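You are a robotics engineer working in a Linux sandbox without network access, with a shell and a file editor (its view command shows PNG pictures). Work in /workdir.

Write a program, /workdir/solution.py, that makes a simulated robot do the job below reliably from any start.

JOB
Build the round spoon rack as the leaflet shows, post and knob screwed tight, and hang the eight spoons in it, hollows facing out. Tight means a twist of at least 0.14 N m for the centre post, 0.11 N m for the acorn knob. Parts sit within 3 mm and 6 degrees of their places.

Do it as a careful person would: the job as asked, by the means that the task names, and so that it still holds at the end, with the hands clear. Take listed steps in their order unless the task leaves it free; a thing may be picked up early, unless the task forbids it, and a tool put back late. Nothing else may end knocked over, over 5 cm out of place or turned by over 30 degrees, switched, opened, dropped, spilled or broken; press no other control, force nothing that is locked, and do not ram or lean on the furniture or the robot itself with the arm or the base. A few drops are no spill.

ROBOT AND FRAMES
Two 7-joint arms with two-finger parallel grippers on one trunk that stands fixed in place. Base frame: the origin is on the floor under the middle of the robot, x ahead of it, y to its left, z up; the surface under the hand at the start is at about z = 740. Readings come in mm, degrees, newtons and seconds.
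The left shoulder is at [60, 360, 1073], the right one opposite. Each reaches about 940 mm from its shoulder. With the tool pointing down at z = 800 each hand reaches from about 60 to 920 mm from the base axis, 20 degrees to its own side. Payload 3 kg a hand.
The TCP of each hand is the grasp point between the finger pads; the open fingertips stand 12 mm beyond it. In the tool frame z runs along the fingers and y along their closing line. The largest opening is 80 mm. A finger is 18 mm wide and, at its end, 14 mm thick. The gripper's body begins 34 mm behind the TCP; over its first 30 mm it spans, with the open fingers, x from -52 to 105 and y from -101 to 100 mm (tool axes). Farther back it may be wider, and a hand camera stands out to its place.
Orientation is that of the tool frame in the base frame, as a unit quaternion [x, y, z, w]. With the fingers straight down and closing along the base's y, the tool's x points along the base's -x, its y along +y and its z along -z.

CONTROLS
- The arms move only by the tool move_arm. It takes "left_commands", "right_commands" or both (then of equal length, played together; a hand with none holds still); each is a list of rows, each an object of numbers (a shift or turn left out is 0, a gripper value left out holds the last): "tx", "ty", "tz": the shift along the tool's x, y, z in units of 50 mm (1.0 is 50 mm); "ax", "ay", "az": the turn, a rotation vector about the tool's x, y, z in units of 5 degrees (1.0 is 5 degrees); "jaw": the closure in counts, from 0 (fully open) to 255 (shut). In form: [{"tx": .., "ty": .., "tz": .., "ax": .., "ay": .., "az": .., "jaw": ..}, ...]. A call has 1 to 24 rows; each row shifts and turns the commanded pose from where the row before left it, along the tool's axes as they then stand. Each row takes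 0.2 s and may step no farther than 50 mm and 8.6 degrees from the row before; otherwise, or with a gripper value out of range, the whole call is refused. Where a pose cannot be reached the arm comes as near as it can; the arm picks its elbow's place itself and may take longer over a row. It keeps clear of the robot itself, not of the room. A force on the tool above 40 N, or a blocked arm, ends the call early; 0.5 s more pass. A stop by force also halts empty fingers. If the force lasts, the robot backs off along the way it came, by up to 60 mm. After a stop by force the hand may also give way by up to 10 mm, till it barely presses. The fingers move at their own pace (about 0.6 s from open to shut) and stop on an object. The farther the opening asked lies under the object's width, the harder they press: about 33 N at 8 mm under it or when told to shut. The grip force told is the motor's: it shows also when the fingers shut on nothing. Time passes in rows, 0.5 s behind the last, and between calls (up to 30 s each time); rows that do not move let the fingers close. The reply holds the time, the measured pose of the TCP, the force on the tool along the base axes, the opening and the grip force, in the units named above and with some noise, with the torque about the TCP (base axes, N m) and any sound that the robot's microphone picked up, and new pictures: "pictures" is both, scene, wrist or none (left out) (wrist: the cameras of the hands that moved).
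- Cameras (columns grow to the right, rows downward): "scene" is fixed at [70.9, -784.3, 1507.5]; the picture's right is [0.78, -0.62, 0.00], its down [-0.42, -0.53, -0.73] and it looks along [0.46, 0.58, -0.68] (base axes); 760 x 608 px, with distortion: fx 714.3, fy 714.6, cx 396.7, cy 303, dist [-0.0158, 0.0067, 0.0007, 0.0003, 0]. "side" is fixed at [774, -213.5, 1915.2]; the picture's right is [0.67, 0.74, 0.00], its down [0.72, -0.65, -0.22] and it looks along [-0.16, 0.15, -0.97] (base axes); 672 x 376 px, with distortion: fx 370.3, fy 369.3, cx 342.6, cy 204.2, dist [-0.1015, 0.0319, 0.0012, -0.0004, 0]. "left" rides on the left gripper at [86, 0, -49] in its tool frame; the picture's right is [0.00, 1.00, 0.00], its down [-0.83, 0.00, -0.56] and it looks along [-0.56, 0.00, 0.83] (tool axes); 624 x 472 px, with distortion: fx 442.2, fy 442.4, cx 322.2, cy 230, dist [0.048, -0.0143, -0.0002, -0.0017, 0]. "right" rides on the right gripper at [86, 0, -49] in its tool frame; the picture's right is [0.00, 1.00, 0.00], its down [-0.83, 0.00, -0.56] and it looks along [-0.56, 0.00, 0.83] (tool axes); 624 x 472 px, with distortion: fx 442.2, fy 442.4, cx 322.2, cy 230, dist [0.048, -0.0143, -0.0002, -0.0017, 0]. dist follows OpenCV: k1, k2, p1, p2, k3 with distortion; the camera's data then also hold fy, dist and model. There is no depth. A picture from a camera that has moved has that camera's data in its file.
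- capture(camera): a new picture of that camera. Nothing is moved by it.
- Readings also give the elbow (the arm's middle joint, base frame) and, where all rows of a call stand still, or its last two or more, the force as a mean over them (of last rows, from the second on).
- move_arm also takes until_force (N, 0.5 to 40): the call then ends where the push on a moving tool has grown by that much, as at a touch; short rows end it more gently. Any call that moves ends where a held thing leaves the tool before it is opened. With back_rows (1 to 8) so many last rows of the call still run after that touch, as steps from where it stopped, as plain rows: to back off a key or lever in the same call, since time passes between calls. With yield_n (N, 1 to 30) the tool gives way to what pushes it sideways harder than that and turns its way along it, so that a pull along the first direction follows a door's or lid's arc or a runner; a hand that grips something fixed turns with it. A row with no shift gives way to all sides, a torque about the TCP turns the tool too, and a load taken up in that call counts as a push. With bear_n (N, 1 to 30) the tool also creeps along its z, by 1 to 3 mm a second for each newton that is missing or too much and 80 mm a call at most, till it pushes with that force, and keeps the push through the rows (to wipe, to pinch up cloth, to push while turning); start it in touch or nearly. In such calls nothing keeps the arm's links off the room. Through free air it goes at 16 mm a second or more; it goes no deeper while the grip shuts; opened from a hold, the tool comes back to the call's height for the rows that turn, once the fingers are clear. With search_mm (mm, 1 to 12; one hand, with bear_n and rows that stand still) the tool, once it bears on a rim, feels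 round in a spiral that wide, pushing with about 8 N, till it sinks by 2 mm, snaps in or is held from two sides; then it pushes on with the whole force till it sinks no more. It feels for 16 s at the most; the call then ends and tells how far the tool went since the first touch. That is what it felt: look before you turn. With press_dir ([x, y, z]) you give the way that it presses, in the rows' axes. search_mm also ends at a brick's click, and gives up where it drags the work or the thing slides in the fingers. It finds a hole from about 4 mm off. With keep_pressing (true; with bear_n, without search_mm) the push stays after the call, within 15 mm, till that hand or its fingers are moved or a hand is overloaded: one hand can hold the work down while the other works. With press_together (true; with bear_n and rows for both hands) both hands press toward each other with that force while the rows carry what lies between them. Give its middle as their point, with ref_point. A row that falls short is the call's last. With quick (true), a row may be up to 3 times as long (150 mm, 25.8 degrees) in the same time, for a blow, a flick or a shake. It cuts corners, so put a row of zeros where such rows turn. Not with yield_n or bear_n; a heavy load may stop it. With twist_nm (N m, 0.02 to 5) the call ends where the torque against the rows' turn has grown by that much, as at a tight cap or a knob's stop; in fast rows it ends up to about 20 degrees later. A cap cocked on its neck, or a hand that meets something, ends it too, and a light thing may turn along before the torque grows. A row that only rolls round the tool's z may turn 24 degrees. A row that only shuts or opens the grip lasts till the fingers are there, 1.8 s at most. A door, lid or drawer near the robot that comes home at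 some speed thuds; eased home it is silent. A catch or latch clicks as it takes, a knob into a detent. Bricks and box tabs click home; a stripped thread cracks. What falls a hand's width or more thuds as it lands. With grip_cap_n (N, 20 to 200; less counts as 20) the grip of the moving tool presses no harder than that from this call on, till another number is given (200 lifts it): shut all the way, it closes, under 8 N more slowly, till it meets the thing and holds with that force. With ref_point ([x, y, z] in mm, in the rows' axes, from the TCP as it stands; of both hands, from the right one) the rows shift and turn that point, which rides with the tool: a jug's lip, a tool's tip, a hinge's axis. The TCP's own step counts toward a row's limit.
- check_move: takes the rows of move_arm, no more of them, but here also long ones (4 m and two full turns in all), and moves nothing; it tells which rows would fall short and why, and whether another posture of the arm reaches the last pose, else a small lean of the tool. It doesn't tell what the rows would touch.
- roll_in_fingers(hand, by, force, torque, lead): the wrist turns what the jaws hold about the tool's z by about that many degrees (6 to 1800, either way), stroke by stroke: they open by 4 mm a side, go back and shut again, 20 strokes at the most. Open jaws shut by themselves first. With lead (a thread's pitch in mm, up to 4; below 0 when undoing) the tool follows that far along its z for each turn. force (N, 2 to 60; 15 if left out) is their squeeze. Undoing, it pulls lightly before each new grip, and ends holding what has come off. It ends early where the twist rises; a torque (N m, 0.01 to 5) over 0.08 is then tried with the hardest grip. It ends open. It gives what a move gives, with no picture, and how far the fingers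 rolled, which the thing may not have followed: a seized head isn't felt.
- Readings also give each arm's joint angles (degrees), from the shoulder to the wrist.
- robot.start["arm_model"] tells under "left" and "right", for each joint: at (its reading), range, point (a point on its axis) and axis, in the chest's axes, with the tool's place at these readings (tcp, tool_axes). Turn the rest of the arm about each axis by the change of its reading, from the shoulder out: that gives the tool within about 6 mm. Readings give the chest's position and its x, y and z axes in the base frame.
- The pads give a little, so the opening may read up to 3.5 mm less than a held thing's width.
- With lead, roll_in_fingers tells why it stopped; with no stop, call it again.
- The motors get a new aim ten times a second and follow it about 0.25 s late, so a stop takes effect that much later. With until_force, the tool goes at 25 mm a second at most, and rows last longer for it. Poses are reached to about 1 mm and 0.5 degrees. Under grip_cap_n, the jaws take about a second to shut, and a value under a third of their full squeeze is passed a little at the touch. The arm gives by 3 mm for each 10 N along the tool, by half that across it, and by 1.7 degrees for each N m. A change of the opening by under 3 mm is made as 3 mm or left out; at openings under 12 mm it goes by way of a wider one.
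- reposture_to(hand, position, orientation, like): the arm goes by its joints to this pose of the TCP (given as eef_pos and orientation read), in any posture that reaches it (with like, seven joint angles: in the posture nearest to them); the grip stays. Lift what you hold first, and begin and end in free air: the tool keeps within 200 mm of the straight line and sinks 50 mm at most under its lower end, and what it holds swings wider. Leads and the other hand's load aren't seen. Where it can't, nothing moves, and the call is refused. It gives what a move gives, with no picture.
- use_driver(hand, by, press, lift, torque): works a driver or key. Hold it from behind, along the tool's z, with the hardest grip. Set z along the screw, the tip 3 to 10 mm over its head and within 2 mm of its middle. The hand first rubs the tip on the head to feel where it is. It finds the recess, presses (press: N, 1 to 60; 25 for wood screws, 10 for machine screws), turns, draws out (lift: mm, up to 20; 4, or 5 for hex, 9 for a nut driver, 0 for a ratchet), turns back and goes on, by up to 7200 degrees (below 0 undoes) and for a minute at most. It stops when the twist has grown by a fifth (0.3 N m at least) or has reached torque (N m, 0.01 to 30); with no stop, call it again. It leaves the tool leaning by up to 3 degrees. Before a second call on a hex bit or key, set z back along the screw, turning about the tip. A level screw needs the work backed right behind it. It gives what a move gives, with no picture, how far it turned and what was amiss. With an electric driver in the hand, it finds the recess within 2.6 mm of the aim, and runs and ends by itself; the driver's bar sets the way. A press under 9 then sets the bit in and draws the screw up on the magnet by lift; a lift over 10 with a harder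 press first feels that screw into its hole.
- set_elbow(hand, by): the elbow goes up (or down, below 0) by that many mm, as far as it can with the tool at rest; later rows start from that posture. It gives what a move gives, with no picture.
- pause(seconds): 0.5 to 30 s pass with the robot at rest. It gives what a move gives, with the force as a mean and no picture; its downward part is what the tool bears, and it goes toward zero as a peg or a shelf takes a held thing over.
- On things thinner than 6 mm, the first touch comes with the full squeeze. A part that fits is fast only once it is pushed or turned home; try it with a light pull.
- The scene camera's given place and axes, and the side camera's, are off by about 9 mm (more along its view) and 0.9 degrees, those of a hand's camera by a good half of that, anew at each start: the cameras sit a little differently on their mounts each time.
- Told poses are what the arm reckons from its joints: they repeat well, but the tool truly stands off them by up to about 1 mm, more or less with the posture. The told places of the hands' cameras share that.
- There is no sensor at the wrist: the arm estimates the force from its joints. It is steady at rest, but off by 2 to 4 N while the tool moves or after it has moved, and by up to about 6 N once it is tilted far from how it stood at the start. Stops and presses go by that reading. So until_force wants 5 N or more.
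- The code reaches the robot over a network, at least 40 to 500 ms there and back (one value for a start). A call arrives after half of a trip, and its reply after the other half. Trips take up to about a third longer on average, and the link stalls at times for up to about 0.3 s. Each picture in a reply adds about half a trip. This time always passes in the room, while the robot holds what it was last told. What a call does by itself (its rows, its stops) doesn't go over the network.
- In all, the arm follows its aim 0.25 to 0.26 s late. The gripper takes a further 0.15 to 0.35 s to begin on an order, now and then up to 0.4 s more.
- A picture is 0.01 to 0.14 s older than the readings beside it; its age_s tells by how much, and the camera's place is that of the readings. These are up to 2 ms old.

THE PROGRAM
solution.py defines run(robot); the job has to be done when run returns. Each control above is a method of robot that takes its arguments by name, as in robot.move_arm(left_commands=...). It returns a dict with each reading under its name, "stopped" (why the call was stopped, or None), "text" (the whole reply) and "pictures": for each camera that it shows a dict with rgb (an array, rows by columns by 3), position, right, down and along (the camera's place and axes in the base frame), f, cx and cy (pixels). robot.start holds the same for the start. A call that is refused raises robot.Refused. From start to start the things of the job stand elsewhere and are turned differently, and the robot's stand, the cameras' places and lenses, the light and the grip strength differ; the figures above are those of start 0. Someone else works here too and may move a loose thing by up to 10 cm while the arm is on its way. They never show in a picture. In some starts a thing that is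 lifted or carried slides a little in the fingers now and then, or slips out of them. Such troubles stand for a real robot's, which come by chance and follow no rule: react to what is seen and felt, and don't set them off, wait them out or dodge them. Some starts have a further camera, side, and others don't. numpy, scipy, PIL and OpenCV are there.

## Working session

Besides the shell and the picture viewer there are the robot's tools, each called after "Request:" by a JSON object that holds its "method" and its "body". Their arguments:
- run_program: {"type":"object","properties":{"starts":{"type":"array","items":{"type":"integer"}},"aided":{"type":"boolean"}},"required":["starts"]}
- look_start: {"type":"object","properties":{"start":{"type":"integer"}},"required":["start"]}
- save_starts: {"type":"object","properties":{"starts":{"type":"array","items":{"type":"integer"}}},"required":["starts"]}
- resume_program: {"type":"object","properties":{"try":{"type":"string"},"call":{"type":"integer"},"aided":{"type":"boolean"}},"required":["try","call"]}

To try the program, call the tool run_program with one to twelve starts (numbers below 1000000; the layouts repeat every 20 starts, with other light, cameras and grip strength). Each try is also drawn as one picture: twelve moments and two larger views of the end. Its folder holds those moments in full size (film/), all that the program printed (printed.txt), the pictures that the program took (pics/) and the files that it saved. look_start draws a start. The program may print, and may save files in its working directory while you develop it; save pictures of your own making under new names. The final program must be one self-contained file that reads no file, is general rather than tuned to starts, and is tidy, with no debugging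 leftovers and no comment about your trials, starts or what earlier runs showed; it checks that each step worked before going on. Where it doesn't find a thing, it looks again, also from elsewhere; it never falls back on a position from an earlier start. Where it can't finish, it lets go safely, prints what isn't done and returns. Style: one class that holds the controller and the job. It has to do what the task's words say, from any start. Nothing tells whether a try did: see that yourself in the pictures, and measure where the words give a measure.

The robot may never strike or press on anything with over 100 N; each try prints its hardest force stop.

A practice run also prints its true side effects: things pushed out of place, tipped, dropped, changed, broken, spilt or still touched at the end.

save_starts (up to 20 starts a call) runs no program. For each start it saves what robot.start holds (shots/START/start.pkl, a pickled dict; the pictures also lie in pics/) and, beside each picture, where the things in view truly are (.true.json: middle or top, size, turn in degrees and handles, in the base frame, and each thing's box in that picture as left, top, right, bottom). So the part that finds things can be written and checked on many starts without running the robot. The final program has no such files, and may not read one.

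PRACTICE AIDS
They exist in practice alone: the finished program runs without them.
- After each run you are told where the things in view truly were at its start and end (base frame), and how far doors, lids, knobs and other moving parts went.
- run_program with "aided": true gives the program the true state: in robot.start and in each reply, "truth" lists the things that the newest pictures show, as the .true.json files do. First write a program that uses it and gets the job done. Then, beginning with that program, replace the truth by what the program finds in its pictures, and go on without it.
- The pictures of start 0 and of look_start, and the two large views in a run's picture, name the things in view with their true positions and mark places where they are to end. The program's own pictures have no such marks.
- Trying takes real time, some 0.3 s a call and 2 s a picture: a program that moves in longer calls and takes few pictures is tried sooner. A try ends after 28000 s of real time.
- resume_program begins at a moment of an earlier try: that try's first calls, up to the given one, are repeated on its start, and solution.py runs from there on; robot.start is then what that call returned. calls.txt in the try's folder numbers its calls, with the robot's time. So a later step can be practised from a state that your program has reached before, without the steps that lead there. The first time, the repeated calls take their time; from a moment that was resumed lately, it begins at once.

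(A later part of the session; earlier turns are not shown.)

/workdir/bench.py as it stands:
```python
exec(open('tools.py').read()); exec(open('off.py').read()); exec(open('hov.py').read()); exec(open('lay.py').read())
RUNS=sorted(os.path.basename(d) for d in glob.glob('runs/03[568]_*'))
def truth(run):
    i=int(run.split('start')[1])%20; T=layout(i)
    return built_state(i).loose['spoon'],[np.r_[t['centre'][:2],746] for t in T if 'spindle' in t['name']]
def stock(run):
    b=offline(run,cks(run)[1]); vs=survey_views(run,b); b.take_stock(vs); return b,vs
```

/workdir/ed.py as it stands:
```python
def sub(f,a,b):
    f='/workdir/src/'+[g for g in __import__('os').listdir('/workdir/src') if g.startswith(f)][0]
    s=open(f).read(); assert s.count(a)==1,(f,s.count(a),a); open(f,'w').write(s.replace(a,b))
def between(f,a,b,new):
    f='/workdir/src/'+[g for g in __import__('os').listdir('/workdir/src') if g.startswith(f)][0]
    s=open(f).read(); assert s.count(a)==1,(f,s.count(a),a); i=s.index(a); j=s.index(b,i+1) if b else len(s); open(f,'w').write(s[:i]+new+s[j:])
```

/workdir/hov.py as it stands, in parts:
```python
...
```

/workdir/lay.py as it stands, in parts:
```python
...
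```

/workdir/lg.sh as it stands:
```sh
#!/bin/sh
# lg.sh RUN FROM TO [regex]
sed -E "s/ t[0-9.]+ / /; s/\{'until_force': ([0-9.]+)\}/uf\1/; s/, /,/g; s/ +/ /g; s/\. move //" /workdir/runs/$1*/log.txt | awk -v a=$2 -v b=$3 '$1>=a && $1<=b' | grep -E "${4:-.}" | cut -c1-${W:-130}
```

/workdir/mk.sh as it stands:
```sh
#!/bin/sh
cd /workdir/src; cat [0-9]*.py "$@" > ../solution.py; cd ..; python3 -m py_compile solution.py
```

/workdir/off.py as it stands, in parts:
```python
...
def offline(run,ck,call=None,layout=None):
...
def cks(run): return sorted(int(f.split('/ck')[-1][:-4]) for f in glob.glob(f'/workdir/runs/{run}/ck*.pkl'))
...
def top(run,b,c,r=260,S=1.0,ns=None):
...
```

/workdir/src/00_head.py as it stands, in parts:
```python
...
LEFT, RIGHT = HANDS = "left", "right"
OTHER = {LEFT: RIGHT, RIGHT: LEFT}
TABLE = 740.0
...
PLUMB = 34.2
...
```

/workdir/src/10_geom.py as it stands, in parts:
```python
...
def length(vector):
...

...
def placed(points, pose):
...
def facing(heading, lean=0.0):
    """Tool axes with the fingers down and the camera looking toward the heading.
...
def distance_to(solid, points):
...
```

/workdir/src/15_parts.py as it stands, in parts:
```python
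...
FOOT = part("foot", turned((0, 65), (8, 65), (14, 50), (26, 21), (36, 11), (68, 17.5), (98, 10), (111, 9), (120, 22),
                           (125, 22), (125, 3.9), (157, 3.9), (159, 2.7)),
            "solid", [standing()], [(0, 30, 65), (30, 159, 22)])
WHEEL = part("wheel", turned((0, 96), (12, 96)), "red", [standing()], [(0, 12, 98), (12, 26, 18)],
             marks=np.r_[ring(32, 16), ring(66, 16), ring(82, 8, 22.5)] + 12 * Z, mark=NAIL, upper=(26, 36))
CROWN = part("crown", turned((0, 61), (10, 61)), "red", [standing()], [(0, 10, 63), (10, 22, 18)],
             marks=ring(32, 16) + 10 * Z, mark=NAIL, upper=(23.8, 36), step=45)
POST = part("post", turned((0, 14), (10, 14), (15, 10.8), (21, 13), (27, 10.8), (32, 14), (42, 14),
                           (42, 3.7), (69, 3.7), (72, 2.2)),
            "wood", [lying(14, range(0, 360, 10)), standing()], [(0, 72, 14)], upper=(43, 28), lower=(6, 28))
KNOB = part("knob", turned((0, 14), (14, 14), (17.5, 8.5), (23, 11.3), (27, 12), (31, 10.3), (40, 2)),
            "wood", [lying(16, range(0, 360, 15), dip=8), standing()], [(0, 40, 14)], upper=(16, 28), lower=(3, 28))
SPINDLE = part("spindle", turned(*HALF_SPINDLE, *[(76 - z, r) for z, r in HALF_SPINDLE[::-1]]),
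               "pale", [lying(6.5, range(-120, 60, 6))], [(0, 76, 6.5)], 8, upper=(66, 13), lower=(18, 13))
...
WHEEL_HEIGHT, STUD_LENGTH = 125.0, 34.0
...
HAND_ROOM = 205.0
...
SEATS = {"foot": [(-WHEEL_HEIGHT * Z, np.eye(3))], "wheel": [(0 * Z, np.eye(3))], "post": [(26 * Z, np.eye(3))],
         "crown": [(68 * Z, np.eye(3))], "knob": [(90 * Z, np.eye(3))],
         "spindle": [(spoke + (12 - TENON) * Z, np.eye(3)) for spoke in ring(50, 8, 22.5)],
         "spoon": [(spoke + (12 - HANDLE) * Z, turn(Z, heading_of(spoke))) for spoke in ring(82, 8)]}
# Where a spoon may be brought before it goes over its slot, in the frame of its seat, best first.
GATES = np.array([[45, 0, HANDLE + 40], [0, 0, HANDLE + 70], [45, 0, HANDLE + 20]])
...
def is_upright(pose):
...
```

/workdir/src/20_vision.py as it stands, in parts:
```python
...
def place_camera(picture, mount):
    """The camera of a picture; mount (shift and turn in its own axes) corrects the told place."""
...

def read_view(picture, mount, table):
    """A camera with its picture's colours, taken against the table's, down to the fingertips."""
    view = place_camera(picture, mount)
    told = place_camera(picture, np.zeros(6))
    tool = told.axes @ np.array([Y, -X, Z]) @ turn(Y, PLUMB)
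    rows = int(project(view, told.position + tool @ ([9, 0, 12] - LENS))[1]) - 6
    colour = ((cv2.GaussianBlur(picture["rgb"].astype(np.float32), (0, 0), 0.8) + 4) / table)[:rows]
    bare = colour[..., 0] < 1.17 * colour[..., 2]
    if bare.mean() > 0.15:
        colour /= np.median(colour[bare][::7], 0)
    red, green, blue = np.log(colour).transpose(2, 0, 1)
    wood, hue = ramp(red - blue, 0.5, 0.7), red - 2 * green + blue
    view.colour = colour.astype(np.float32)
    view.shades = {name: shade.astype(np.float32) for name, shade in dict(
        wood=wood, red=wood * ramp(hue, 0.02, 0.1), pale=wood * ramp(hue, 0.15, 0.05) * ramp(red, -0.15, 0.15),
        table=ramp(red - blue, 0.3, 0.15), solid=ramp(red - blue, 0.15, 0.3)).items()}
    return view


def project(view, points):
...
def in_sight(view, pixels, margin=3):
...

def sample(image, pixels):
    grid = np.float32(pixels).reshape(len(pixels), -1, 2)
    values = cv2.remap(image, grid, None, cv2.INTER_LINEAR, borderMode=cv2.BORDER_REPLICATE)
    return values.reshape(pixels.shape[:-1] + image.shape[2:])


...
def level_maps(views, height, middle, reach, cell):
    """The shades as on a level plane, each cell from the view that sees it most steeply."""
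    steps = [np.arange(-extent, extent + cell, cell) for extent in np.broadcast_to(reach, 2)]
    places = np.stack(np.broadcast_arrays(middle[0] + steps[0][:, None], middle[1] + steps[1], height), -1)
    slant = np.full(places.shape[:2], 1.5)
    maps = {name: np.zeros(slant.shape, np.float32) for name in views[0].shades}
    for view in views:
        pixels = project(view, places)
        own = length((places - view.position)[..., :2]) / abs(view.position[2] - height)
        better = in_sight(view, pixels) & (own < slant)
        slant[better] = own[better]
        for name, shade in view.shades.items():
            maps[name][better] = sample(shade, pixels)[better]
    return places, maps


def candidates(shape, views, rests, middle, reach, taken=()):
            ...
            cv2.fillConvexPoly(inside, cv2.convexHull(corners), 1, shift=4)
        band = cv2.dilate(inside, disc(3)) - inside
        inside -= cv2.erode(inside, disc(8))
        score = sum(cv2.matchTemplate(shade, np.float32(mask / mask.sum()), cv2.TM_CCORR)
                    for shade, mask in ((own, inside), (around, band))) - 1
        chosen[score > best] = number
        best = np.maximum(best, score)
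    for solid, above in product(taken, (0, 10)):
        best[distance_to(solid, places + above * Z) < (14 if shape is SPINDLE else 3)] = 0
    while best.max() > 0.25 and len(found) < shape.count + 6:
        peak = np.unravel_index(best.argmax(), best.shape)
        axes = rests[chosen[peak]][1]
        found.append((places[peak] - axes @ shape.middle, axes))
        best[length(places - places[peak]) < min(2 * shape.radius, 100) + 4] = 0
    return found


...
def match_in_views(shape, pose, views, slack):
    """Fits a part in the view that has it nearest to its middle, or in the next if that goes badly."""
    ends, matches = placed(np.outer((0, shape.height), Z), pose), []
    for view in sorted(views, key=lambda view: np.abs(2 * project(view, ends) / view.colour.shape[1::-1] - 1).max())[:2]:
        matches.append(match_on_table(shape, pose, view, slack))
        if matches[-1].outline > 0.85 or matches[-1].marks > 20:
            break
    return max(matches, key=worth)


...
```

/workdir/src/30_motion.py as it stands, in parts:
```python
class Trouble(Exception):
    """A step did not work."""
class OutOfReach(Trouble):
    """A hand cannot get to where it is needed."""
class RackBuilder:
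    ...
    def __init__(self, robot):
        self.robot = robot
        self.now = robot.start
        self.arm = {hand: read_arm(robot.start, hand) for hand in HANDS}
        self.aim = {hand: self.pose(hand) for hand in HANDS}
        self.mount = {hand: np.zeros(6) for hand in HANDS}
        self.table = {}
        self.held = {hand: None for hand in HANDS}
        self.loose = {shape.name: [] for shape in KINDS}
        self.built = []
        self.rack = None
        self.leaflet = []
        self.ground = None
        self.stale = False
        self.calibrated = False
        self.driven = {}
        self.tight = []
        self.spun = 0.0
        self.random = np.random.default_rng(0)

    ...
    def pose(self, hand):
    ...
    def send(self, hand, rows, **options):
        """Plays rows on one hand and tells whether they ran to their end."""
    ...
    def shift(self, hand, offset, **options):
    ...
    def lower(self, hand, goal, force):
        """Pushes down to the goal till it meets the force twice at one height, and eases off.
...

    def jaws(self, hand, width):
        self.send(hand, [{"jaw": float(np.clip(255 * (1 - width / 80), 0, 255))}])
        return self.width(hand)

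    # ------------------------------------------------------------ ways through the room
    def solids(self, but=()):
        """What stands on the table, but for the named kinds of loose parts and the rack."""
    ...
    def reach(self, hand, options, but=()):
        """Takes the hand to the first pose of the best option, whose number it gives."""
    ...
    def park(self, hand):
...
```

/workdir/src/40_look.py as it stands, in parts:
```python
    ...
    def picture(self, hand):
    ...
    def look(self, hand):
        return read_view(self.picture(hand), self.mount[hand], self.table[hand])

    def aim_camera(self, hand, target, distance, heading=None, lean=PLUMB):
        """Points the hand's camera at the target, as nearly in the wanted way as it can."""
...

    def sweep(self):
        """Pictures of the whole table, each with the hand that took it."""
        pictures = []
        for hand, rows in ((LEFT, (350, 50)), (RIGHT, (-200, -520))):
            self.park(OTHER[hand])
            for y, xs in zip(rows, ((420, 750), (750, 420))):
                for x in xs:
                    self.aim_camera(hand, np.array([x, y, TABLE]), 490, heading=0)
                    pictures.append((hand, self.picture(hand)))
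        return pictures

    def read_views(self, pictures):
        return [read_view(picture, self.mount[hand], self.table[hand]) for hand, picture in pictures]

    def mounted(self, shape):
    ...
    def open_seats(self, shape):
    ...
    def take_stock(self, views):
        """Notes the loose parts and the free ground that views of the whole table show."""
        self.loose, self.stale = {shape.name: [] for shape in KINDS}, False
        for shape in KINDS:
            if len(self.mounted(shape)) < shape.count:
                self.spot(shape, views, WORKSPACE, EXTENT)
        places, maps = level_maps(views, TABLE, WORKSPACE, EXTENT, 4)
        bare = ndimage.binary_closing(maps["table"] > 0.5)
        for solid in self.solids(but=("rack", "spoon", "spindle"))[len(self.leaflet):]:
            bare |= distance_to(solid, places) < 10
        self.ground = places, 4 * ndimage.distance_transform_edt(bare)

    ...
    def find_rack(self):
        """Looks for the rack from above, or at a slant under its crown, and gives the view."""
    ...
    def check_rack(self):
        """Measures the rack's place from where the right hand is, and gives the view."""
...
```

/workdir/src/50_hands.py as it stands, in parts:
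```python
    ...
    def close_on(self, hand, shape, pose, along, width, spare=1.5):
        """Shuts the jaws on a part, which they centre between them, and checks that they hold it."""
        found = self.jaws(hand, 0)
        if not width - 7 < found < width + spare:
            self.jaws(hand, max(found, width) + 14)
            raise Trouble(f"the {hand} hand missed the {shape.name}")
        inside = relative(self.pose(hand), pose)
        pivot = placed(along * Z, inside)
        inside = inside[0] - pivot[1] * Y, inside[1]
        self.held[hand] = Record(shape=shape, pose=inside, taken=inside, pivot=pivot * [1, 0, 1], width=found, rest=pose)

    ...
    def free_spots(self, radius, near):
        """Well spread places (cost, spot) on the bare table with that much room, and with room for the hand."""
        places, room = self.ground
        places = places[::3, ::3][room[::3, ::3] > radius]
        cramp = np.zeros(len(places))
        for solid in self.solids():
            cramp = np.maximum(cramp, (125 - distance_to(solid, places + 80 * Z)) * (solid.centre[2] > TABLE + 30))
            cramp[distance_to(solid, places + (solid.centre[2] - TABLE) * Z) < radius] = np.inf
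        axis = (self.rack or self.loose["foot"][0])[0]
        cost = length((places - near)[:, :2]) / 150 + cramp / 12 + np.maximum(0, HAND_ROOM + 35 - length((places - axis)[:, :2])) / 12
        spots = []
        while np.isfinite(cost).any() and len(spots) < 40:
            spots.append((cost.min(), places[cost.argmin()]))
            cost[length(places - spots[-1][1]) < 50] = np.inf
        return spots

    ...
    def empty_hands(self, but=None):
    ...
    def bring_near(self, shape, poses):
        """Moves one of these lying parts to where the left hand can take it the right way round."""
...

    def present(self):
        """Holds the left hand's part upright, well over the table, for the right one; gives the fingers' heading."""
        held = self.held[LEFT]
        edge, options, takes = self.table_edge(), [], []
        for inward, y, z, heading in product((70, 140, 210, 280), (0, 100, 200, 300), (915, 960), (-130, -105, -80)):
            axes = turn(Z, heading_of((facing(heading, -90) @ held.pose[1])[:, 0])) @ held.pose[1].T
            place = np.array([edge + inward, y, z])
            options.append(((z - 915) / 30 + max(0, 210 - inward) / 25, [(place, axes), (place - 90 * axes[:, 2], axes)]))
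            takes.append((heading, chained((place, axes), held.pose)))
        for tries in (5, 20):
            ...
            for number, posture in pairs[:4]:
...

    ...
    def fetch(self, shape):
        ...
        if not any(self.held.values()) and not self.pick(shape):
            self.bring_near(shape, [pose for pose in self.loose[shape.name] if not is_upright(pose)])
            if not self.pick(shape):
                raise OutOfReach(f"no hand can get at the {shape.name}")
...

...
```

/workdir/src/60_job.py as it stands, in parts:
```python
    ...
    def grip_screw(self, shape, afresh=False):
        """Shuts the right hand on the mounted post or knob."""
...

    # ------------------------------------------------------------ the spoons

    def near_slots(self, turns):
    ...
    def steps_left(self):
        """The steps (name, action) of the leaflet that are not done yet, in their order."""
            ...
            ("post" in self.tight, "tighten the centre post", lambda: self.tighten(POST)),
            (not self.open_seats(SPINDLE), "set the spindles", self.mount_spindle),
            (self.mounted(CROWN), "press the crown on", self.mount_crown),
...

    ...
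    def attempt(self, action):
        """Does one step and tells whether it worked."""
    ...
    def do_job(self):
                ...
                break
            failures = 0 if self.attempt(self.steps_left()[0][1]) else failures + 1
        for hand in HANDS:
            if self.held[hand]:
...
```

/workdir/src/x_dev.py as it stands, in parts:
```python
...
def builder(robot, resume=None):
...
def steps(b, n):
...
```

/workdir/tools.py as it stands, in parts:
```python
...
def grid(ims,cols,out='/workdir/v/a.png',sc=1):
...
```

```bash
cd /workdir && cat > t.py <<'EOF'
exec(open('bench.py').read())
ims=[]
for run in ('038_start56','038_start53','038_start58','038_start62'):
    b=offline(run,cks(run)[1]); c=np.array([560,-100,0.])
    im=top(run,b,c,r=(330,600),S=0.6); ims.append(im)
grid(ims,2)
EOF
python3 t.py
```

```text
(no output)
```

View /workdir/v/a.png

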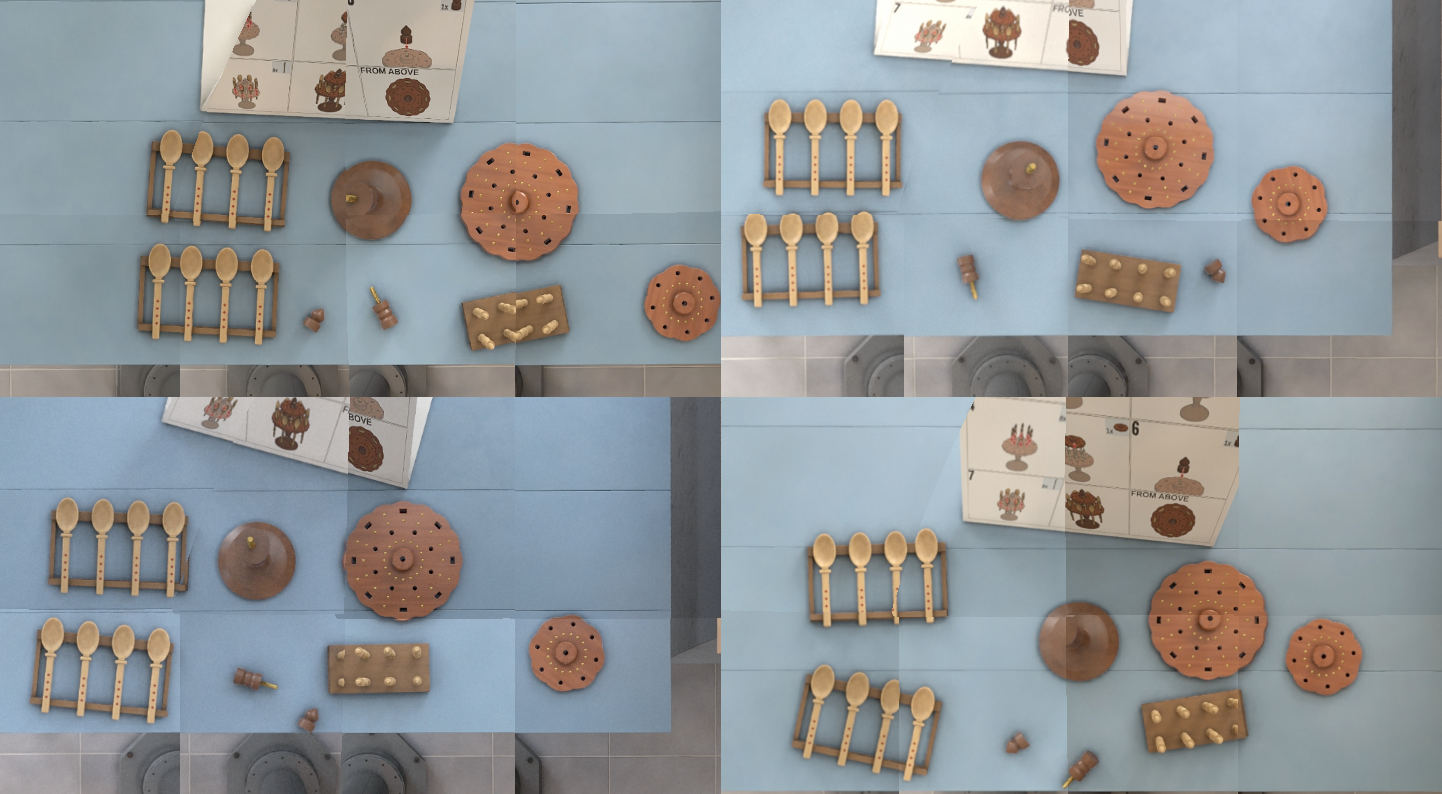

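```bash
cd /workdir && cp -r src old/src_044 && cat > t.py <<'EOF'
exec(open('ed.py').read())
sub('20','''def read_view(picture, mount, table):
    """A camera with its picture's colours, taken against the table's, down to the fingertips."""
    view = place_camera(picture, mount)
''','''def read_view(picture, mount, table, rack=None):
    """A camera with its picture's colours, taken against the table's, down to the fingertips."""
    view = place_camera(picture, mount)
    view.screens = [(rack[0] + height * Z, radius) for height, radius in RACK_DISCS] if rack else []
''')
sub('20','''def sample(image, pixels):''','''def screened(view, points):
    """Whether the rack stands between the camera and each of the points on the table."""
    rays = view.position - points
    return sum((length(points + rays * (centre[2] - points[..., 2:]) / rays[..., 2:] - centre) < radius
                for centre, radius in view.screens), np.zeros(points.shape[:-1])) > 0


def sample(image, pixels):''')
sub('20','better = in_sight(view, pixels) & (own < slant)','better = in_sight(view, pixels) & (own < slant) & ~screened(view, places)')
sub('20','< (14 if shape is SPINDLE else 3)] = 0','< (14 if shape is SPINDLE and solid.rounding < 20 else 3)] = 0')
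sub('20','''    ends, matches = placed(np.outer((0, shape.height), Z), pose), []
    for view in sorted(views, key=lambda view: np.abs(2 * project(view, ends) / view.colour.shape[1::-1] - 1).max())[:2]:
''','''    def off_middle(view):
        return np.abs(2 * project(view, axis) / view.colour.shape[1::-1] - 1).max() + 2 * screened(view, axis).mean()

    axis, matches = placed(np.linspace(0 * Z, shape.height * Z, 5), pose), []
    for view in sorted(views, key=off_middle)[:2]:
''')
sub('15','''# Where a spoon may be brought''','''# Level discs (height over the wheel's seat, radius) that hide from a camera what the rack hides.
RACK_DISCS = (-90, 25), (-60, 20), (-30, 20), (0, 100), (12, 100), (45, 90), (80, 85)
# Where a spoon may be brought''')
sub('30','''        self.rack = None
''','''        self.rack = None
        self.home = None
''')
sub('30','''    def jaws(self, hand, width):
        self.send(hand, [{"jaw": float(np.clip(255 * (1 - width / 80), 0, 255))}])
''','''    def jaws(self, hand, width):
        if not self.send(hand, [{"jaw": float(np.clip(255 * (1 - width / 80), 0, 255))}]):
            self.aim[hand] = self.pose(hand)
''')
sub('50','''        if not width - 7 < found < width + spare:''','''        if self.now["stopped"] or not width - 7 < found < width + spare:''')
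sub('40','return read_view(self.picture(hand), self.mount[hand], self.table[hand])','return self.read_views([(hand, self.picture(hand))])[0]')
sub('40','return [read_view(picture, self.mount[hand], self.table[hand]) for','return [read_view(picture, self.mount[hand], self.table[hand], self.rack) for')
between('40','    def sweep(self):','    def read_views','''    def sweep(self):
        """Pictures of the whole table, also of what lies under the rack, each with the hand that took it."""
        pictures = []
        for hand, rows, slants in ((LEFT, (350, 50), (-80,)), (RIGHT, (-200, -520), (80, 0))):
            self.park(OTHER[hand])
            shots = [(np.array([x, y, TABLE]), 490, 0, PLUMB) for y, xs in zip(rows, ((420, 750), (750, 420))) for x in xs]
            shots += [(self.rack[0] - WHEEL_HEIGHT * Z, 400, heading, 0) for heading in slants if self.rack]
            for shot in shots:
                with suppress(OutOfReach):
                    self.aim_camera(hand, *shot)
                    pictures.append((hand, self.picture(hand)))
        return pictures

''')
sub('40','''        self.ground = places,''','''        if self.rack:
            bare |= (self.ground[1] > 0) & (length(places - self.rack[0]) < 200)
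        self.ground = places,''')
sub('50','''        axis = (self.rack or self.loose["foot"][0])[0]
        cost = length((places - near)[:, :2]) / 150 + cramp / 12 + np.maximum(0, HAND_ROOM + 35 - length((places - axis)[:, :2])) / 12
''','''        for axis, _ in filter(None, (self.rack, self.home, *self.loose["foot"])):
            cramp += np.maximum(0, HAND_ROOM + 35 - length((places - axis)[:, :2]))
        cost = length((places - near)[:, :2]) / 150 + cramp / 12
''')
sub('50','''            self.bring_near(shape, [pose for pose in self.loose[shape.name] if not is_upright(pose)])
            if not self.pick''','''            self.draw_out(shape)
            if not self.pick''')
sub('50','''    def present(self):''','''    def draw_out(self, shape):
        """Brings a part into the left hand's reach, with the rack set aside meanwhile if that is in the way."""
        poses = [pose for pose in self.loose[shape.name] if not is_upright(pose)]
        try:
            self.bring_near(shape, poses)
        except OutOfReach:
            if any(self.held.values()) or not poses or not self.rack_handle():
                raise
            self.set_rack_aside(placed(shape.lower[0] * Z, poses[0]))
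            self.bring_near(shape, poses)
            self.put_rack_back()

    def present(self):''')
sub('60','''    # ------------------------------------------------------------ the spoons
''','''    # ------------------------------------------------------------ moving the rack

    def rack_handle(self):
        """The screwed part by which the rack can be lifted, if there is one."""
        shape = KNOB if self.mounted(CROWN) else POST
        return shape if shape.name in self.tight else None

    def carry_rack(self, spots):
        """Lifts the rack over what lies on the table and stands it on the best of the spots (cost, place)."""
        shape = self.rack_handle()
        grip = placed(SEATS[shape.name][0][0] + shape.upper[0] * Z, self.rack)
        ways = [(cost, (spot - grip) * [1, 1, 0], facing(heading)) for cost, spot in spots for heading in range(-90, 91, 30)]
        self.park(LEFT)
        self.jaws(RIGHT, shape.upper[1] + 14)
        offset = ways[self.reach(RIGHT, [(cost, [(grip + way, axes) for way in (50 * Z, 0, offset + 50 * Z, offset)])
                                         for cost, offset, axes in ways])][1]
        self.check_rack()
        self.grip_screw(shape)
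        start = self.aim[RIGHT][0]
        self.shift(RIGHT, 52 * Z, step=6)
        self.shift(RIGHT, offset, step=8, rest=1, until_force=10)
        self.shift(RIGHT, -52 * Z, step=5, rest=1, until_force=18)
        self.rack = self.rack[0] + (self.aim[RIGHT][0] - start) * [1, 1, 0], self.rack[1]
        self.jaws(RIGHT, shape.upper[1] + 14)
        self.shift(RIGHT, 60 * Z, step=15)
        self.find_rack()

    def set_rack_aside(self, point):
        """Stands the rack on bare table, far enough from a point near it for a hand to get down there."""
        places, room = self.ground
        places = places[::4, ::4][room[::4, ::4] > FOOT.radius + 6]
        for solid in self.solids(but=("rack",)):
            spare = FOOT.radius + 10 if solid.centre[2] < TABLE + 25 else WHEEL.radius + 60
            places = places[distance_to(solid, places + (solid.centre[2] - TABLE) * Z) > spare]
        far, away = (length((places - other)[:, :2]) for other in (self.rack[0], point))
        cost = far / 60 + np.maximum(0, HAND_ROOM + 60 - away) / 15
        spots = [(cost[number], places[number]) for number in np.argsort(cost)[:40:3] if away[number] > HAND_ROOM - 30]
        if not spots or length((point - self.rack[0])[:2]) > HAND_ROOM + 60:
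            raise OutOfReach("moving the rack would make no room for the hand")
        self.home = self.home or self.rack
        self.carry_rack(spots)

    def put_rack_back(self):
        self.empty_hands()
        if length(self.rack[0] - self.home[0]) > 15:
            self.carry_rack([(0, self.home[0])])
        if length(self.rack[0] - self.home[0]) > 15:
            raise Trouble("the rack is not back in its place")
        self.home = None

    # ------------------------------------------------------------ the spoons
''')
sub('60','''            (not self.open_seats(SPINDLE), "set''','''            (not self.home, "put the rack back", self.put_rack_back),
            (not self.open_seats(SPINDLE), "set''')
sub('60','''            failures = 0 if self.attempt(self.steps_left()[0][1]) else failures + 1
''','''            parts = len(self.built)
            failures += not self.attempt(self.steps_left()[0][1])
            failures *= len(self.built) <= parts
''')
EOF
python3 t.py && cat > src/x6.py <<'EOF'
def run(robot):
    b = builder(robot, ('038_start56', CK)); b.home = None
    b.stale = True
    steps(b, 2)
EOF
ls runs/038_start56/ck*; W=170 ./lg.sh 038_start56 280 2000 '>|!' | head -40
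```

```text
runs/038_start56/ck0.pkl
runs/038_start56/ck176.pkl
runs/038_start56/ck203.pkl
runs/038_start56/ck272.pkl
runs/038_start56/ck285.pkl
runs/038_start56/ck330.pkl
runs/038_start56/ck358.pkl
runs/038_start56/ck385.pkl
runs/038_start56/ck413.pkl
runs/038_start56/ck440.pkl
runs/038_start56/ck46.pkl
runs/038_start56/ck465.pkl
runs/038_start56/ck492.pkl
runs/038_start56/ck499.pkl
runs/038_start56/ck504.pkl
runs/038_start56/ck509.pkl
runs/038_start56/ck514.pkl
runs/038_start56/ck519.pkl
runs/038_start56/ck524.pkl
runs/038_start56/ck90.pkl
runs/038_start56/ck97.pkl
 280 > close_on right spindle ([396.2,-416.5,746.0],<x0.0 z[0.0,0.0,57.3]>) 66 13 1.50
 283 > come_over ((9.00,([605.1,-130.9,867.0],<x-39.2 z[0.0,0.0,57.3]>),-16.67),(8.25,([605.1,-130.9,867.0],<x-39.2 z[0.0,0.0,57.3]>),-1.67),(7.50,([605.1,-130.9,867.0],<
 284 ! come_over Trouble the spindle slipped out of the right hand
 284 ! mount_spindle Trouble the spindle slipped out of the right hand
 284 > back_off
 285 > attempt mount_spindle
 285 > mount_spindle
 285 > fetch spindle
 285 > pick spindle
 285 > search spindle right anywhere=True
 304 > take_stock (view288,view290,view292,view294,view298,view300,view302,view304)
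 305 > grasp left spindle ([602.9,-233.0,746.5],<x44.7 z[40.7,40.3,0.0]>) ((0.00,<x-135.3 z[0.0,0.0,-57.3]>),(2.40,<x-135.3 z[-8.4,8.5,-56.0]>),(2.40,<x-135.3 z[8.4,-8.5,
 306 ! grasp OutOfReach the left hand finds no way to [ 616. -220. 754.]
 306 > grasp right spindle ([386.5,-375.1,746.0],<x0.0 z[0.0,0.0,57.3]>) ((0.25,<x-157.5 z[0.0,0.0,-57.3]>),(3.58,<x-157.5 z[-9.2,-3.8,-56.4]>),(3.58,<x-157.5 z[9.2,3.8,-
 310 > home_in right [0.0,0.0,0.0] [387.6,-374.8,812.0] <x-157.5 z[-9.2,-3.8,-56.4]> (14,6)
 313 > close_on right spindle ([387.6,-374.8,746.0],<x0.0 z[0.0,0.0,57.3]>) 66 13 1.50
 316 > come_over ((9.00,([605.1,-130.9,867.0],<x-39.2 z[0.0,0.0,57.3]>),-16.67),(8.25,([605.1,-130.9,867.0],<x-39.2 z[0.0,0.0,57.3]>),-1.67),(7.50,([605.1,-130.9,867.0],<
 317 > fit_in ([46.2,19.1,2.0],<x0.0 z[0.0,0.0,57.3]>) 118.33 10.00 20
 318 > check_rack
 319 > see_load right view319
 319 < see_load = {pose=([604.2,-129.4,893.6],<x95.6 z[-0.4,-0.1,57.3]>) marks=0 outline=0.95 worth=0.95}
 319 > insert ([604.8,-131.3,867.0],<x-39.2 z[0.0,0.0,57.3]>) 118.33 10.00 20 [0.0,0.0,0.0]
 319 > home_in right [-12.9,-0.3,65.9] [604.8,-131.3,877.0] <x-61.6 z[4.3,-9.2,-56.4]> (11,7,3)
 322 > lower right [606.2,-132.7,934.2] 8
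 326 > lower right [606.2,-132.7,934.2] 20
 328 > let_go right 50 spare=11
 330 > attempt mount_spindle
 330 > mount_spindle
 330 > fetch spindle
 330 > pick spindle
 332 > grasp left spindle ([602.9,-233.0,746.5],<x44.7 z[40.7,40.3,0.0]>) ((0.00,<x-135.3 z[0.0,0.0,-57.3]>),(2.40,<x-135.3 z[-8.4,8.5,-56.0]>),(2.40,<x-135.3 z[8.4,-8.5,
 333 ! grasp OutOfReach the left hand finds no way to [ 616. -220. 754.]
 333 > grasp right spindle ([380.3,-333.6,746.0],<x0.0 z[0.0,0.0,57.3]>) ((0.25,<x-157.5 z[0.0,0.0,-57.3]>),(3.58,<x-157.5 z[-9.2,-3.8,-56.4]>),(3.58,<x-157.5 z[9.2,3.8,-
 337 > home_in right [0.0,0.0,0.0] [379.9,-333.3,812.0] <x-157.5 z[-9.2,-3.8,-56.4]> (14,6)
 340 > close_on right spindle ([379.9,-333.3,746.0],<x0.0 z[0.0,0.0,57.3]>) 66 13 1.50
 343 > come_over ((9.00,([601.0,-93.2,867.0],<x-39.2 z[0.0,0.0,57.3]>),-331.70),(8.25,([601.0,-93.2,867.0],<x-39.2 z[0.0,0.0,57.3]>),-316.70),(7.50,([601.0,-93.2,867.0],<
 345 > fit_in ([19.1,46.2,2.0],<x0.0 z[0.0,0.0,57.3]>) -196.70 10.00 20
 346 > check_rack
 347 > see_load right view347
 347 < see_load = {pose=([600.8,-93.0,891.1],<x140.2 z[-0.2,0.1,57.3]>) marks=0 outline=0.96 worth=0.96}
```

```bash
cd /workdir && sed -i 's/CK/492/' src/x6.py && ./mk.sh x_dev.py x6.py
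```

```text
(no output)
```

Request:
{"method": "resume_program", "body": {"try": "038_start56", "call": 492}}

```text
start 56: the program crashed; ended at 807 s after 26 calls; force stops 0; side effects: none; picture: runs/045_start56/film.png
truly, at the start (base frame, mm): spoon rack foot middle [559.0, -119.0, 819.0], turned 158.0 degrees; large spoon wheel middle [555.0, -365.0, 753.0], turned -99.0 degrees; small crown wheel middle [385.0, -637.0, 751.0], turned -14.0 degrees; boxwood spindle middle [329.0, -301.0, 784.0], turned -79.0 degrees; boxwood spindle middle [336.0, -342.0, 784.0], turned -79.0 degrees; boxwood spindle middle [344.0, -383.0, 784.0], turned -79.0 degrees; boxwood spindle middle [352.0, -425.0, 784.0], turned -79.0 degrees; boxwood spindle middle [372.0, -293.0, 784.0], turned -79.0 degrees; boxwood spindle middle [380.0, -334.0, 784.0], turned -79.0 degrees; boxwood spindle middle [388.0, -375.0, 784.0], turned -79.0 degrees; boxwood spindle middle [396.0, -416.0, 784.0], turned -79.0 degrees; boxwood spoon middle [406.0, 240.0, 756.0], turned -93.0 degrees; boxwood spoon middle [403.0, 182.0, 756.0], turned -93.0 degrees; boxwood spoon middle [400.0, 124.0, 756.0], turned -93.0 degrees; boxwood spoon middle [397.0, 66.0, 756.0], turned -93.0 degrees; boxwood spoon middle [596.0, 222.0, 756.0], turned -95.0 degrees
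truly, at the end (base frame, mm): spoon rack foot middle [556.0, -117.0, 819.0], turned 95.0 degrees; large spoon wheel middle [556.0, -117.0, 878.0], turned -168.0 degrees; small crown wheel middle [385.0, -637.0, 751.0], turned -14.0 degrees; boxwood spindle middle [547.0, -165.0, 905.0], turned -143.0 degrees; boxwood spindle middle [516.0, -146.0, 905.0], turned 47.0 degrees; boxwood spindle middle [507.0, -107.0, 905.0], turned 65.0 degrees; boxwood spindle middle [528.0, -75.0, 905.0], turned -55.0 degrees; boxwood spindle middle [565.0, -67.0, 905.0], turned -159.0 degrees; boxwood spindle middle [597.0, -88.0, 906.0], turned 65.0 degrees; boxwood spindle middle [606.0, -125.0, 905.0], turned 23.0 degrees; boxwood spindle middle [630.0, -206.0, 747.0], turned 134.0 degrees; boxwood spoon middle [406.0, 240.0, 756.0], turned -93.0 degrees; boxwood spoon middle [403.0, 182.0, 756.0], turned -93.0 degrees; boxwood spoon middle [400.0, 124.0, 756.0], turned -93.0 degrees; boxwood spoon middle [397.0, 66.0, 756.0], turned -93.0 degrees; boxwood spoon middle [596.0, 222.0, 756.0], turned -95.0 degrees
Traceback (most recent call last):
  File "solution.py", line 1840, in run
    steps(b, 2)
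    ~~~~~^^^^^^
  File "solution.py", line 1835, in steps
    if b.steps_left(): b.attempt(b.steps_left()[0][1])
                       ~~~~~~~~~^^^^^^^^^^^^^^^^^^^^^^
  File "solution.py", line 1814, in g
    try: out = f(*a, **k)
               ~^^^^^^^^^
  File "solution.py", line 1741, in attempt
    step()
    ~~~~^^
  File "solution.py", line 1814, in g
    try: out = f(*a, **k)
               ~^^^^^^^^^
  File "solution.py", line 1460, in mount_spindle
    self.fetch(SPINDLE)
    ~~~~~~~~~~^^^^^^^^^
  File "solution.py", line 1814, in g
    try: out = f(*a, **k)
               ~^^^^^^^^^
  File "solution.py", line 1361, in fetch
    if not any(self.held.values()) and not self.pick(shape):
                                           ~~~~~~~~~^^^^^^^
  File "solution.py", line 1814, in g
    try: out = f(*a, **k)
               ~^^^^^^^^^
  File "solution.py", line 1350, in pick
    for pose in self.loose_parts(shape):
                ~~~~~~~~~~~~~~~~^^^^^^^
  File "solution.py", line 1345, in loose_parts
    self.search(shape, RIGHT, anywhere=True)
    ~~~~~~~~~~~^^^^^^^^^^^^^^^^^^^^^^^^^^^^^
  File "solution.py", line 1814, in g
    try: out = f(*a, **k)
               ~^^^^^^^^^
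  File "solution.py", line 1051, in search
    self.take_stock(self.read_views(self.sweep()))
    ~~~~~~~~~~~~~~~^^^^^^^^^^^^^^^^^^^^^^^^^^^^^^^
  File "solution.py", line 1814, in g
    try: out = f(*a, **k)
               ~^^^^^^^^^
  File "solution.py", line 993, in take_stock
    bare |= (self.ground[1] > 0) & (length(places - self.rack[0]) < 200)
            ~~~~~~~~~~~~~~~~~~~~~^~~~~~~~~~~~~~~~~~~~~~~~~~~~~~~~~~~~~~~
ValueError: operands could not be broadcast together with shapes (191,341) (191,386)
```

```bash
cd /workdir && cat > src/x6.py <<'EOF'
def run(robot):
    b = builder(robot, ('038_start56', 492)); b.home = None
    b.stale = True; b.ground = None, np.pad(b.ground[1], ((0, 0), (22, 23)))
    steps(b, 2)
EOF
./mk.sh x_dev.py x6.py
```

```text
(no output)
```

Request:
{"method": "resume_program", "body": {"try": "038_start56", "call": 492}}

```text
start 56: the program ran to its end; ended at 1148 s after 220 calls; force stops 0; side effects: none; picture: runs/046_start56/film.png
truly, at the start (base frame, mm): spoon rack foot middle [559.0, -119.0, 819.0], turned 158.0 degrees; large spoon wheel middle [555.0, -365.0, 753.0], turned -99.0 degrees; small crown wheel middle [385.0, -637.0, 751.0], turned -14.0 degrees; boxwood spindle middle [329.0, -301.0, 784.0], turned -79.0 degrees; boxwood spindle middle [336.0, -342.0, 784.0], turned -79.0 degrees; boxwood spindle middle [344.0, -383.0, 784.0], turned -79.0 degrees; boxwood spindle middle [352.0, -425.0, 784.0], turned -79.0 degrees; boxwood spindle middle [372.0, -293.0, 784.0], turned -79.0 degrees; boxwood spindle middle [380.0, -334.0, 784.0], turned -79.0 degrees; boxwood spindle middle [388.0, -375.0, 784.0], turned -79.0 degrees; boxwood spindle middle [396.0, -416.0, 784.0],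 turned -79.0 degrees; boxwood spoon middle [406.0, 240.0, 756.0], turned -93.0 degrees; boxwood spoon middle [403.0, 182.0, 756.0], turned -93.0 degrees; boxwood spoon middle [400.0, 124.0, 756.0], turned -93.0 degrees; boxwood spoon middle [397.0, 66.0, 756.0], turned -93.0 degrees; boxwood spoon middle [596.0, 222.0, 756.0], turned -95.0 degrees
truly, at the end (base frame, mm): spoon rack foot middle [556.0, -117.0, 819.0], turned 95.0 degrees; large spoon wheel middle [555.0, -118.0, 878.0], turned -166.0 degrees; small crown wheel middle [555.0, -118.0, 945.0], turned -31.0 degrees; boxwood spindle middle [547.0, -167.0, 905.0], turned -142.0 degrees; boxwood spindle middle [515.0, -147.0, 905.0], turned 48.0 degrees; boxwood spindle middle [506.0, -110.0, 905.0], turned 65.0 degrees; boxwood spindle middle [526.0, -77.0, 905.0], turned -55.0 degrees; boxwood spindle middle [563.0, -68.0, 905.0], turned -158.0 degrees; boxwood spindle middle [596.0, -88.0, 906.0], turned 66.0 degrees; boxwood spindle middle [605.0, -125.0, 905.0], turned 25.0 degrees; boxwood spindle middle [585.0, -158.0, 905.0], turned -37.0 degrees; boxwood spoon middle [406.0, 240.0, 756.0], turned -93.0 degrees; boxwood spoon middle [403.0, 182.0, 756.0], turned -93.0 degrees; boxwood spoon middle [400.0, 124.0, 756.0], turned -93.0 degrees; boxwood spoon middle [397.0, 66.0, 756.0], turned -93.0 degrees; boxwood spoon middle [596.0, 222.0, 756.0], turned -95.0 degrees
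```

```bash
cd /workdir; W=160 ./lg.sh 046_start56 515 680 '> (set_rack|carry|put_r|bring|grasp|hand_o|put_d|draw)|!|repo|STOP|find_rack' | head -60; W=140 ./lg.sh 046_start56 515 700 | grep -A14 'grip_screw' | head -18
```

```text
 515 . repo r [531.8,-253.8,1021.4] F[-1.4,-2.5,1.7] Tz-0.11 w23.0 q[7,-7,5,135,1,52,-68] 
 517 . repo r [416.6,-117.8,1022.3] F[-0.8,0.9,-0.8] Tz-0.15 w23.0 q[22,-17,12,144,4,53,31] 
 519 . repo r [449.2,-361.6,1095.8] F[-0.6,-2.3,0.1] Tz-0.34 w23.0 q[0,-29,0,144,-2,65,2] 
 520 . repo r [329.8,-559.8,1150.4] F[-1.6,-0.7,0.2] Tz-0.18 w23.0 q[-21,-42,-12,144,-8,77,-28] 
 520 > grasp left spindle ([603.3,-231.3,746.5],<x44.1 z[41.1,39.9,0.0]>) ((0.00,<x-135.9 z[0.0,0.0,-57.3]>),(2.00,<x-135.9 z[8.5,8.3,-56.0]>),(1.67,<x-135.9 z[
 521 ! grasp OutOfReach the left hand finds no way to [ 616. -219. 754.]
 521 > draw_out spindle
 521 > bring_near spindle (([603.3,-231.3,746.5],<x44.1 z[41.1,39.9,0.0]>))
 521 > grasp left spindle ([603.3,-231.3,746.5],<x44.1 z[41.1,39.9,0.0]>) ((0.00,<x-135.9 z[0.0,0.0,-57.3]>),(2.33,<x-135.9 z[-9.9,-9.7,-55.6]>),(2.33,<x-135.9 
 522 ! grasp OutOfReach the left hand finds no way to [ 616. -219. 754.]
 522 > grasp right spindle ([603.3,-231.3,746.5],<x44.1 z[41.1,39.9,0.0]>) ((0.00,<x-135.9 z[0.0,0.0,-57.3]>),(2.33,<x-135.9 z[-9.9,-9.7,-55.6]>),(2.33,<x-135.9
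 523 ! grasp OutOfReach the right hand finds no way to [ 616. -219. 754.]
 523 > grasp left spindle ([603.3,-231.3,746.5],<x44.1 z[41.1,39.9,0.0]>) ((0.00,<x-135.9 z[0.0,0.0,-57.3]>),(2.33,<x-135.9 z[-9.9,-9.7,-55.6]>),(2.33,<x-135.9 
 524 ! grasp OutOfReach the left hand finds no way to [ 631. -205. 754.]
 524 > grasp right spindle ([603.3,-231.3,746.5],<x44.1 z[41.1,39.9,0.0]>) ((0.00,<x-135.9 z[0.0,0.0,-57.3]>),(2.33,<x-135.9 z[-9.9,-9.7,-55.6]>),(2.33,<x-135.9
 525 ! grasp OutOfReach the right hand finds no way to [ 631. -205. 754.]
 525 > grasp left spindle ([603.3,-231.3,746.5],<x44.1 z[41.1,39.9,0.0]>) ((0.00,<x-135.9 z[0.0,0.0,-57.3]>),(2.33,<x-135.9 z[-9.9,-9.7,-55.6]>),(2.33,<x-135.9 
 526 ! grasp OutOfReach the left hand finds no way to [ 645. -191. 754.]
 526 > grasp right spindle ([603.3,-231.3,746.5],<x44.1 z[41.1,39.9,0.0]>) ((0.00,<x-135.9 z[0.0,0.0,-57.3]>),(2.33,<x-135.9 z[-9.9,-9.7,-55.6]>),(2.33,<x-135.9
 527 ! grasp OutOfReach the right hand finds no way to [ 645. -191. 754.]
 527 > grasp left spindle ([603.3,-231.3,746.5],<x44.1 z[41.1,39.9,0.0]>) ((2.75,<x-113.9 z[0.0,0.0,-57.3]>),(5.08,<x-113.9 z[-5.6,-12.7,-55.6]>),(5.08,<x-113.9
 528 ! grasp OutOfReach the left hand finds no way to [ 616. -219. 754.]
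 528 > grasp right spindle ([603.3,-231.3,746.5],<x44.1 z[41.1,39.9,0.0]>) ((2.75,<x-113.9 z[0.0,0.0,-57.3]>),(5.08,<x-113.9 z[-5.6,-12.7,-55.6]>),(5.08,<x-113.
 529 ! grasp OutOfReach the right hand finds no way to [ 616. -219. 754.]
 529 > grasp left spindle ([603.3,-231.3,746.5],<x44.1 z[41.1,39.9,0.0]>) ((2.75,<x-113.9 z[0.0,0.0,-57.3]>),(5.08,<x-113.9 z[-5.6,-12.7,-55.6]>),(5.08,<x-113.9
 530 ! grasp OutOfReach the left hand finds no way to [ 631. -205. 754.]
 530 > grasp right spindle ([603.3,-231.3,746.5],<x44.1 z[41.1,39.9,0.0]>) ((2.75,<x-113.9 z[0.0,0.0,-57.3]>),(5.08,<x-113.9 z[-5.6,-12.7,-55.6]>),(5.08,<x-113.
 531 ! grasp OutOfReach the right hand finds no way to [ 631. -205. 754.]
 531 > grasp left spindle ([603.3,-231.3,746.5],<x44.1 z[41.1,39.9,0.0]>) ((2.75,<x-113.9 z[0.0,0.0,-57.3]>),(5.08,<x-113.9 z[-5.6,-12.7,-55.6]>),(5.08,<x-113.9
 532 ! grasp OutOfReach the left hand finds no way to [ 645. -191. 754.]
 532 > grasp right spindle ([603.3,-231.3,746.5],<x44.1 z[41.1,39.9,0.0]>) ((2.75,<x-113.9 z[0.0,0.0,-57.3]>),(5.08,<x-113.9 z[-5.6,-12.7,-55.6]>),(5.08,<x-113.
 533 ! grasp OutOfReach the right hand finds no way to [ 645. -191. 754.]
 533 ! bring_near OutOfReach no hand can get at the spindle
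 533 > set_rack_aside [616.2,-218.7,746.5]
 533 > carry_rack ((2.71,[408.0,-48.0,740.0]),(2.96,[392.0,-48.0,740.0]),(3.01,[376.0,-96.0,740.0]),(3.14,[376.0,-112.0,740.0]),(3.26,[360.0,-128.0,740.0]),(3.3
 535 . repo r [510.0,-399.4,1097.0] F[0.4,-2.6,-1.5] Tz-0.29 w42.1 q[-4,-18,0,134,-4,64,-31] 
 536 . repo r [554.9,-117.1,984.3] F[0.8,-1.2,1.7] Tz-0.26 w42.1 q[12,7,15,124,-2,50,-32] 
 544 > find_rack
 545 . repo r [451.8,-47.7,1025.6] F[1.2,-1.7,-1.0] Tz-0.48 w41.9 q[19,12,13,108,15,89,29] 
 546 < find_rack = view546
 546 > bring_near spindle (([603.3,-231.3,746.5],<x44.1 z[41.1,39.9,0.0]>))
 547 . repo r [480.1,-349.4,1113.5] F[-0.6,-1.6,0.1] Tz-0.38 w41.9 q[3,-15,-2,126,2,83,1] 
 548 . repo r [330.2,-559.4,1149.6] F[-0.4,-3.7,2.1] Tz-0.27 w41.9 q[-20,-42,-13,144,-9,77,-28] 
 548 > grasp left spindle ([603.3,-231.3,746.5],<x44.1 z[41.1,39.9,0.0]>) ((0.00,<x-135.9 z[0.0,0.0,-57.3]>),(2.33,<x-135.9 z[-9.9,-9.7,-55.6]>),(2.33,<x-135.9 
 549 ! grasp OutOfReach the left hand finds no way to [ 616. -219. 754.]
 549 > grasp right spindle ([603.3,-231.3,746.5],<x44.1 z[41.1,39.9,0.0]>) ((0.00,<x-135.9 z[0.0,0.0,-57.3]>),(2.33,<x-135.9 z[-9.9,-9.7,-55.6]>),(2.33,<x-135.9
 551 . repo r [538.7,-452.8,1040.2] F[1.0,-2.6,-0.9] Tz-0.2 w23.8 q[-6,-8,-3,133,-7,55,-27] 
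 552 . repo r [615.8,-218.7,838.2] F[-0.3,-0.9,0.8] Tz-0.18 w23.8 q[9,25,5,122,-5,33,-27] 
 560 > put_down right [480.0,60.0,740.0] ((1.50,746.50,<x-120.0 z[-28.6,-49.6,0.0]>),(1.00,746.50,<x-90.0 z[-0.0,-57.3,0.0]>),(0.50,746.50,<x-60.0 z[28.7,-49.6,
 561 . repo r [623.7,59.6,821.5] F[-0.6,-0.9,2.0] Tz-0.14 w11.8 q[27,46,11,89,-11,46,-12] 
 562 . repo r [502.0,285.5,824.1] F[1.5,-2.2,0.9] Tz-0.3 w11.8 q[46,64,17,56,-17,62,2] 
 567 > put_rack_back
 567 > carry_rack ((0,[555.4,-117.0,865.0]))
 569 . repo r [521.7,222.8,827.5] F[-1.3,-0.8,0.8] Tz-0.17 w41.8 q[40,54,17,75,-16,54,0] 
 570 . repo r [527.8,52.3,988.9] F[0.5,0.5,1.2] Tz-0.11 w41.8 q[40,18,3,107,-10,56,-14] 
 571 . repo r [443.7,-139.2,1061.5] F[0.2,-2.4,-0.4] Tz-0.13 w41.8 q[40,-18,-10,139,-3,58,-28] 
 572 . repo r [408.5,-47.7,984.0] F[0.5,-0.9,0.7] Tz-0.2 w41.8 q[45,-7,-3,140,-1,46,-18] 
 580 > find_rack
 581 . repo r [598.9,-117.5,1026.0] F[0.9,-3.4,-0.6] Tz-0.47 w41.9 q[30,32,-14,79,17,103,16] 
 582 < find_rack = view582
 537 > grip_screw post
 538 r [556.0,-116.3,934.3] F[1.3,-1.7,-0.2] Tz-0.1 w42.1 q[17,12,10,126,-3,43,-32] 
 539 r [555.8,-116.1,934.3] F[1.2,-1.5,-0.1] Tz-0.12 w25.9 q[17,12,10,126,-3,43,-32] 
 540 r [555.8,-117.1,985.9] F[-1.3,-1.9,-9.2] Tz-0.26 w25.9 q[16,7,10,124,-2,50,-33] 
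 541 r [408.7,-47.6,985.6] F[1.0,-2.5,-8.4] Tz-0.33 w25.9 q[24,-7,18,140,3,47,-20] uf10 
 542 r [408.6,-48.0,934.3] F[-0.3,-2.2,-8.4] Tz-0.07 w25.9 q[24,-1,18,142,0,39,-19] uf18 
 543 r [408.1,-47.5,934.2] F[-0.2,-0.8,1.3] Tz-0.14 w41.9 q[24,-1,18,142,0,39,-18] 
 544 r [407.8,-48.0,994.3] F[-1.1,-2.5,0.7] Tz-0.35 w41.9 q[24,-8,18,140,3,48,-21] 
 544 > find_rack
 545 . repo r [451.8,-47.7,1025.6] F[1.2,-1.7,-1.0] Tz-0.48 w41.9 q[19,12,13,108,15,89,29] 
 546 < find_rack = view546
 546 > bring_near spindle (([603.3,-231.3,746.5],<x44.1 z[41.1,39.9,0.0]>))
 547 . repo r [480.1,-349.4,1113.5] F[-0.6,-1.6,0.1] Tz-0.38 w41.9 q[3,-15,-2,126,2,83,1] 
 548 . repo r [330.2,-559.4,1149.6] F[-0.4,-3.7,2.1] Tz-0.27 w41.9 q[-20,-42,-13,144,-9,77,-28] 
 548 > grasp left spindle ([603.3,-231.3,746.5],<x44.1 z[41.1,39.9,0.0]>) ((0.00,<x-135.9 z[0.0,0.0,-57.3]>),(2.33,<x-135.9 z[-9.9,-9.7,-55.
--
 573 > grip_screw post
 574 r [408.9,-48.3,934.3] F[0.0,-0.8,0.6] Tz-0.09 w41.8 q[44,-1,-3,143,0,39,-18] 
```

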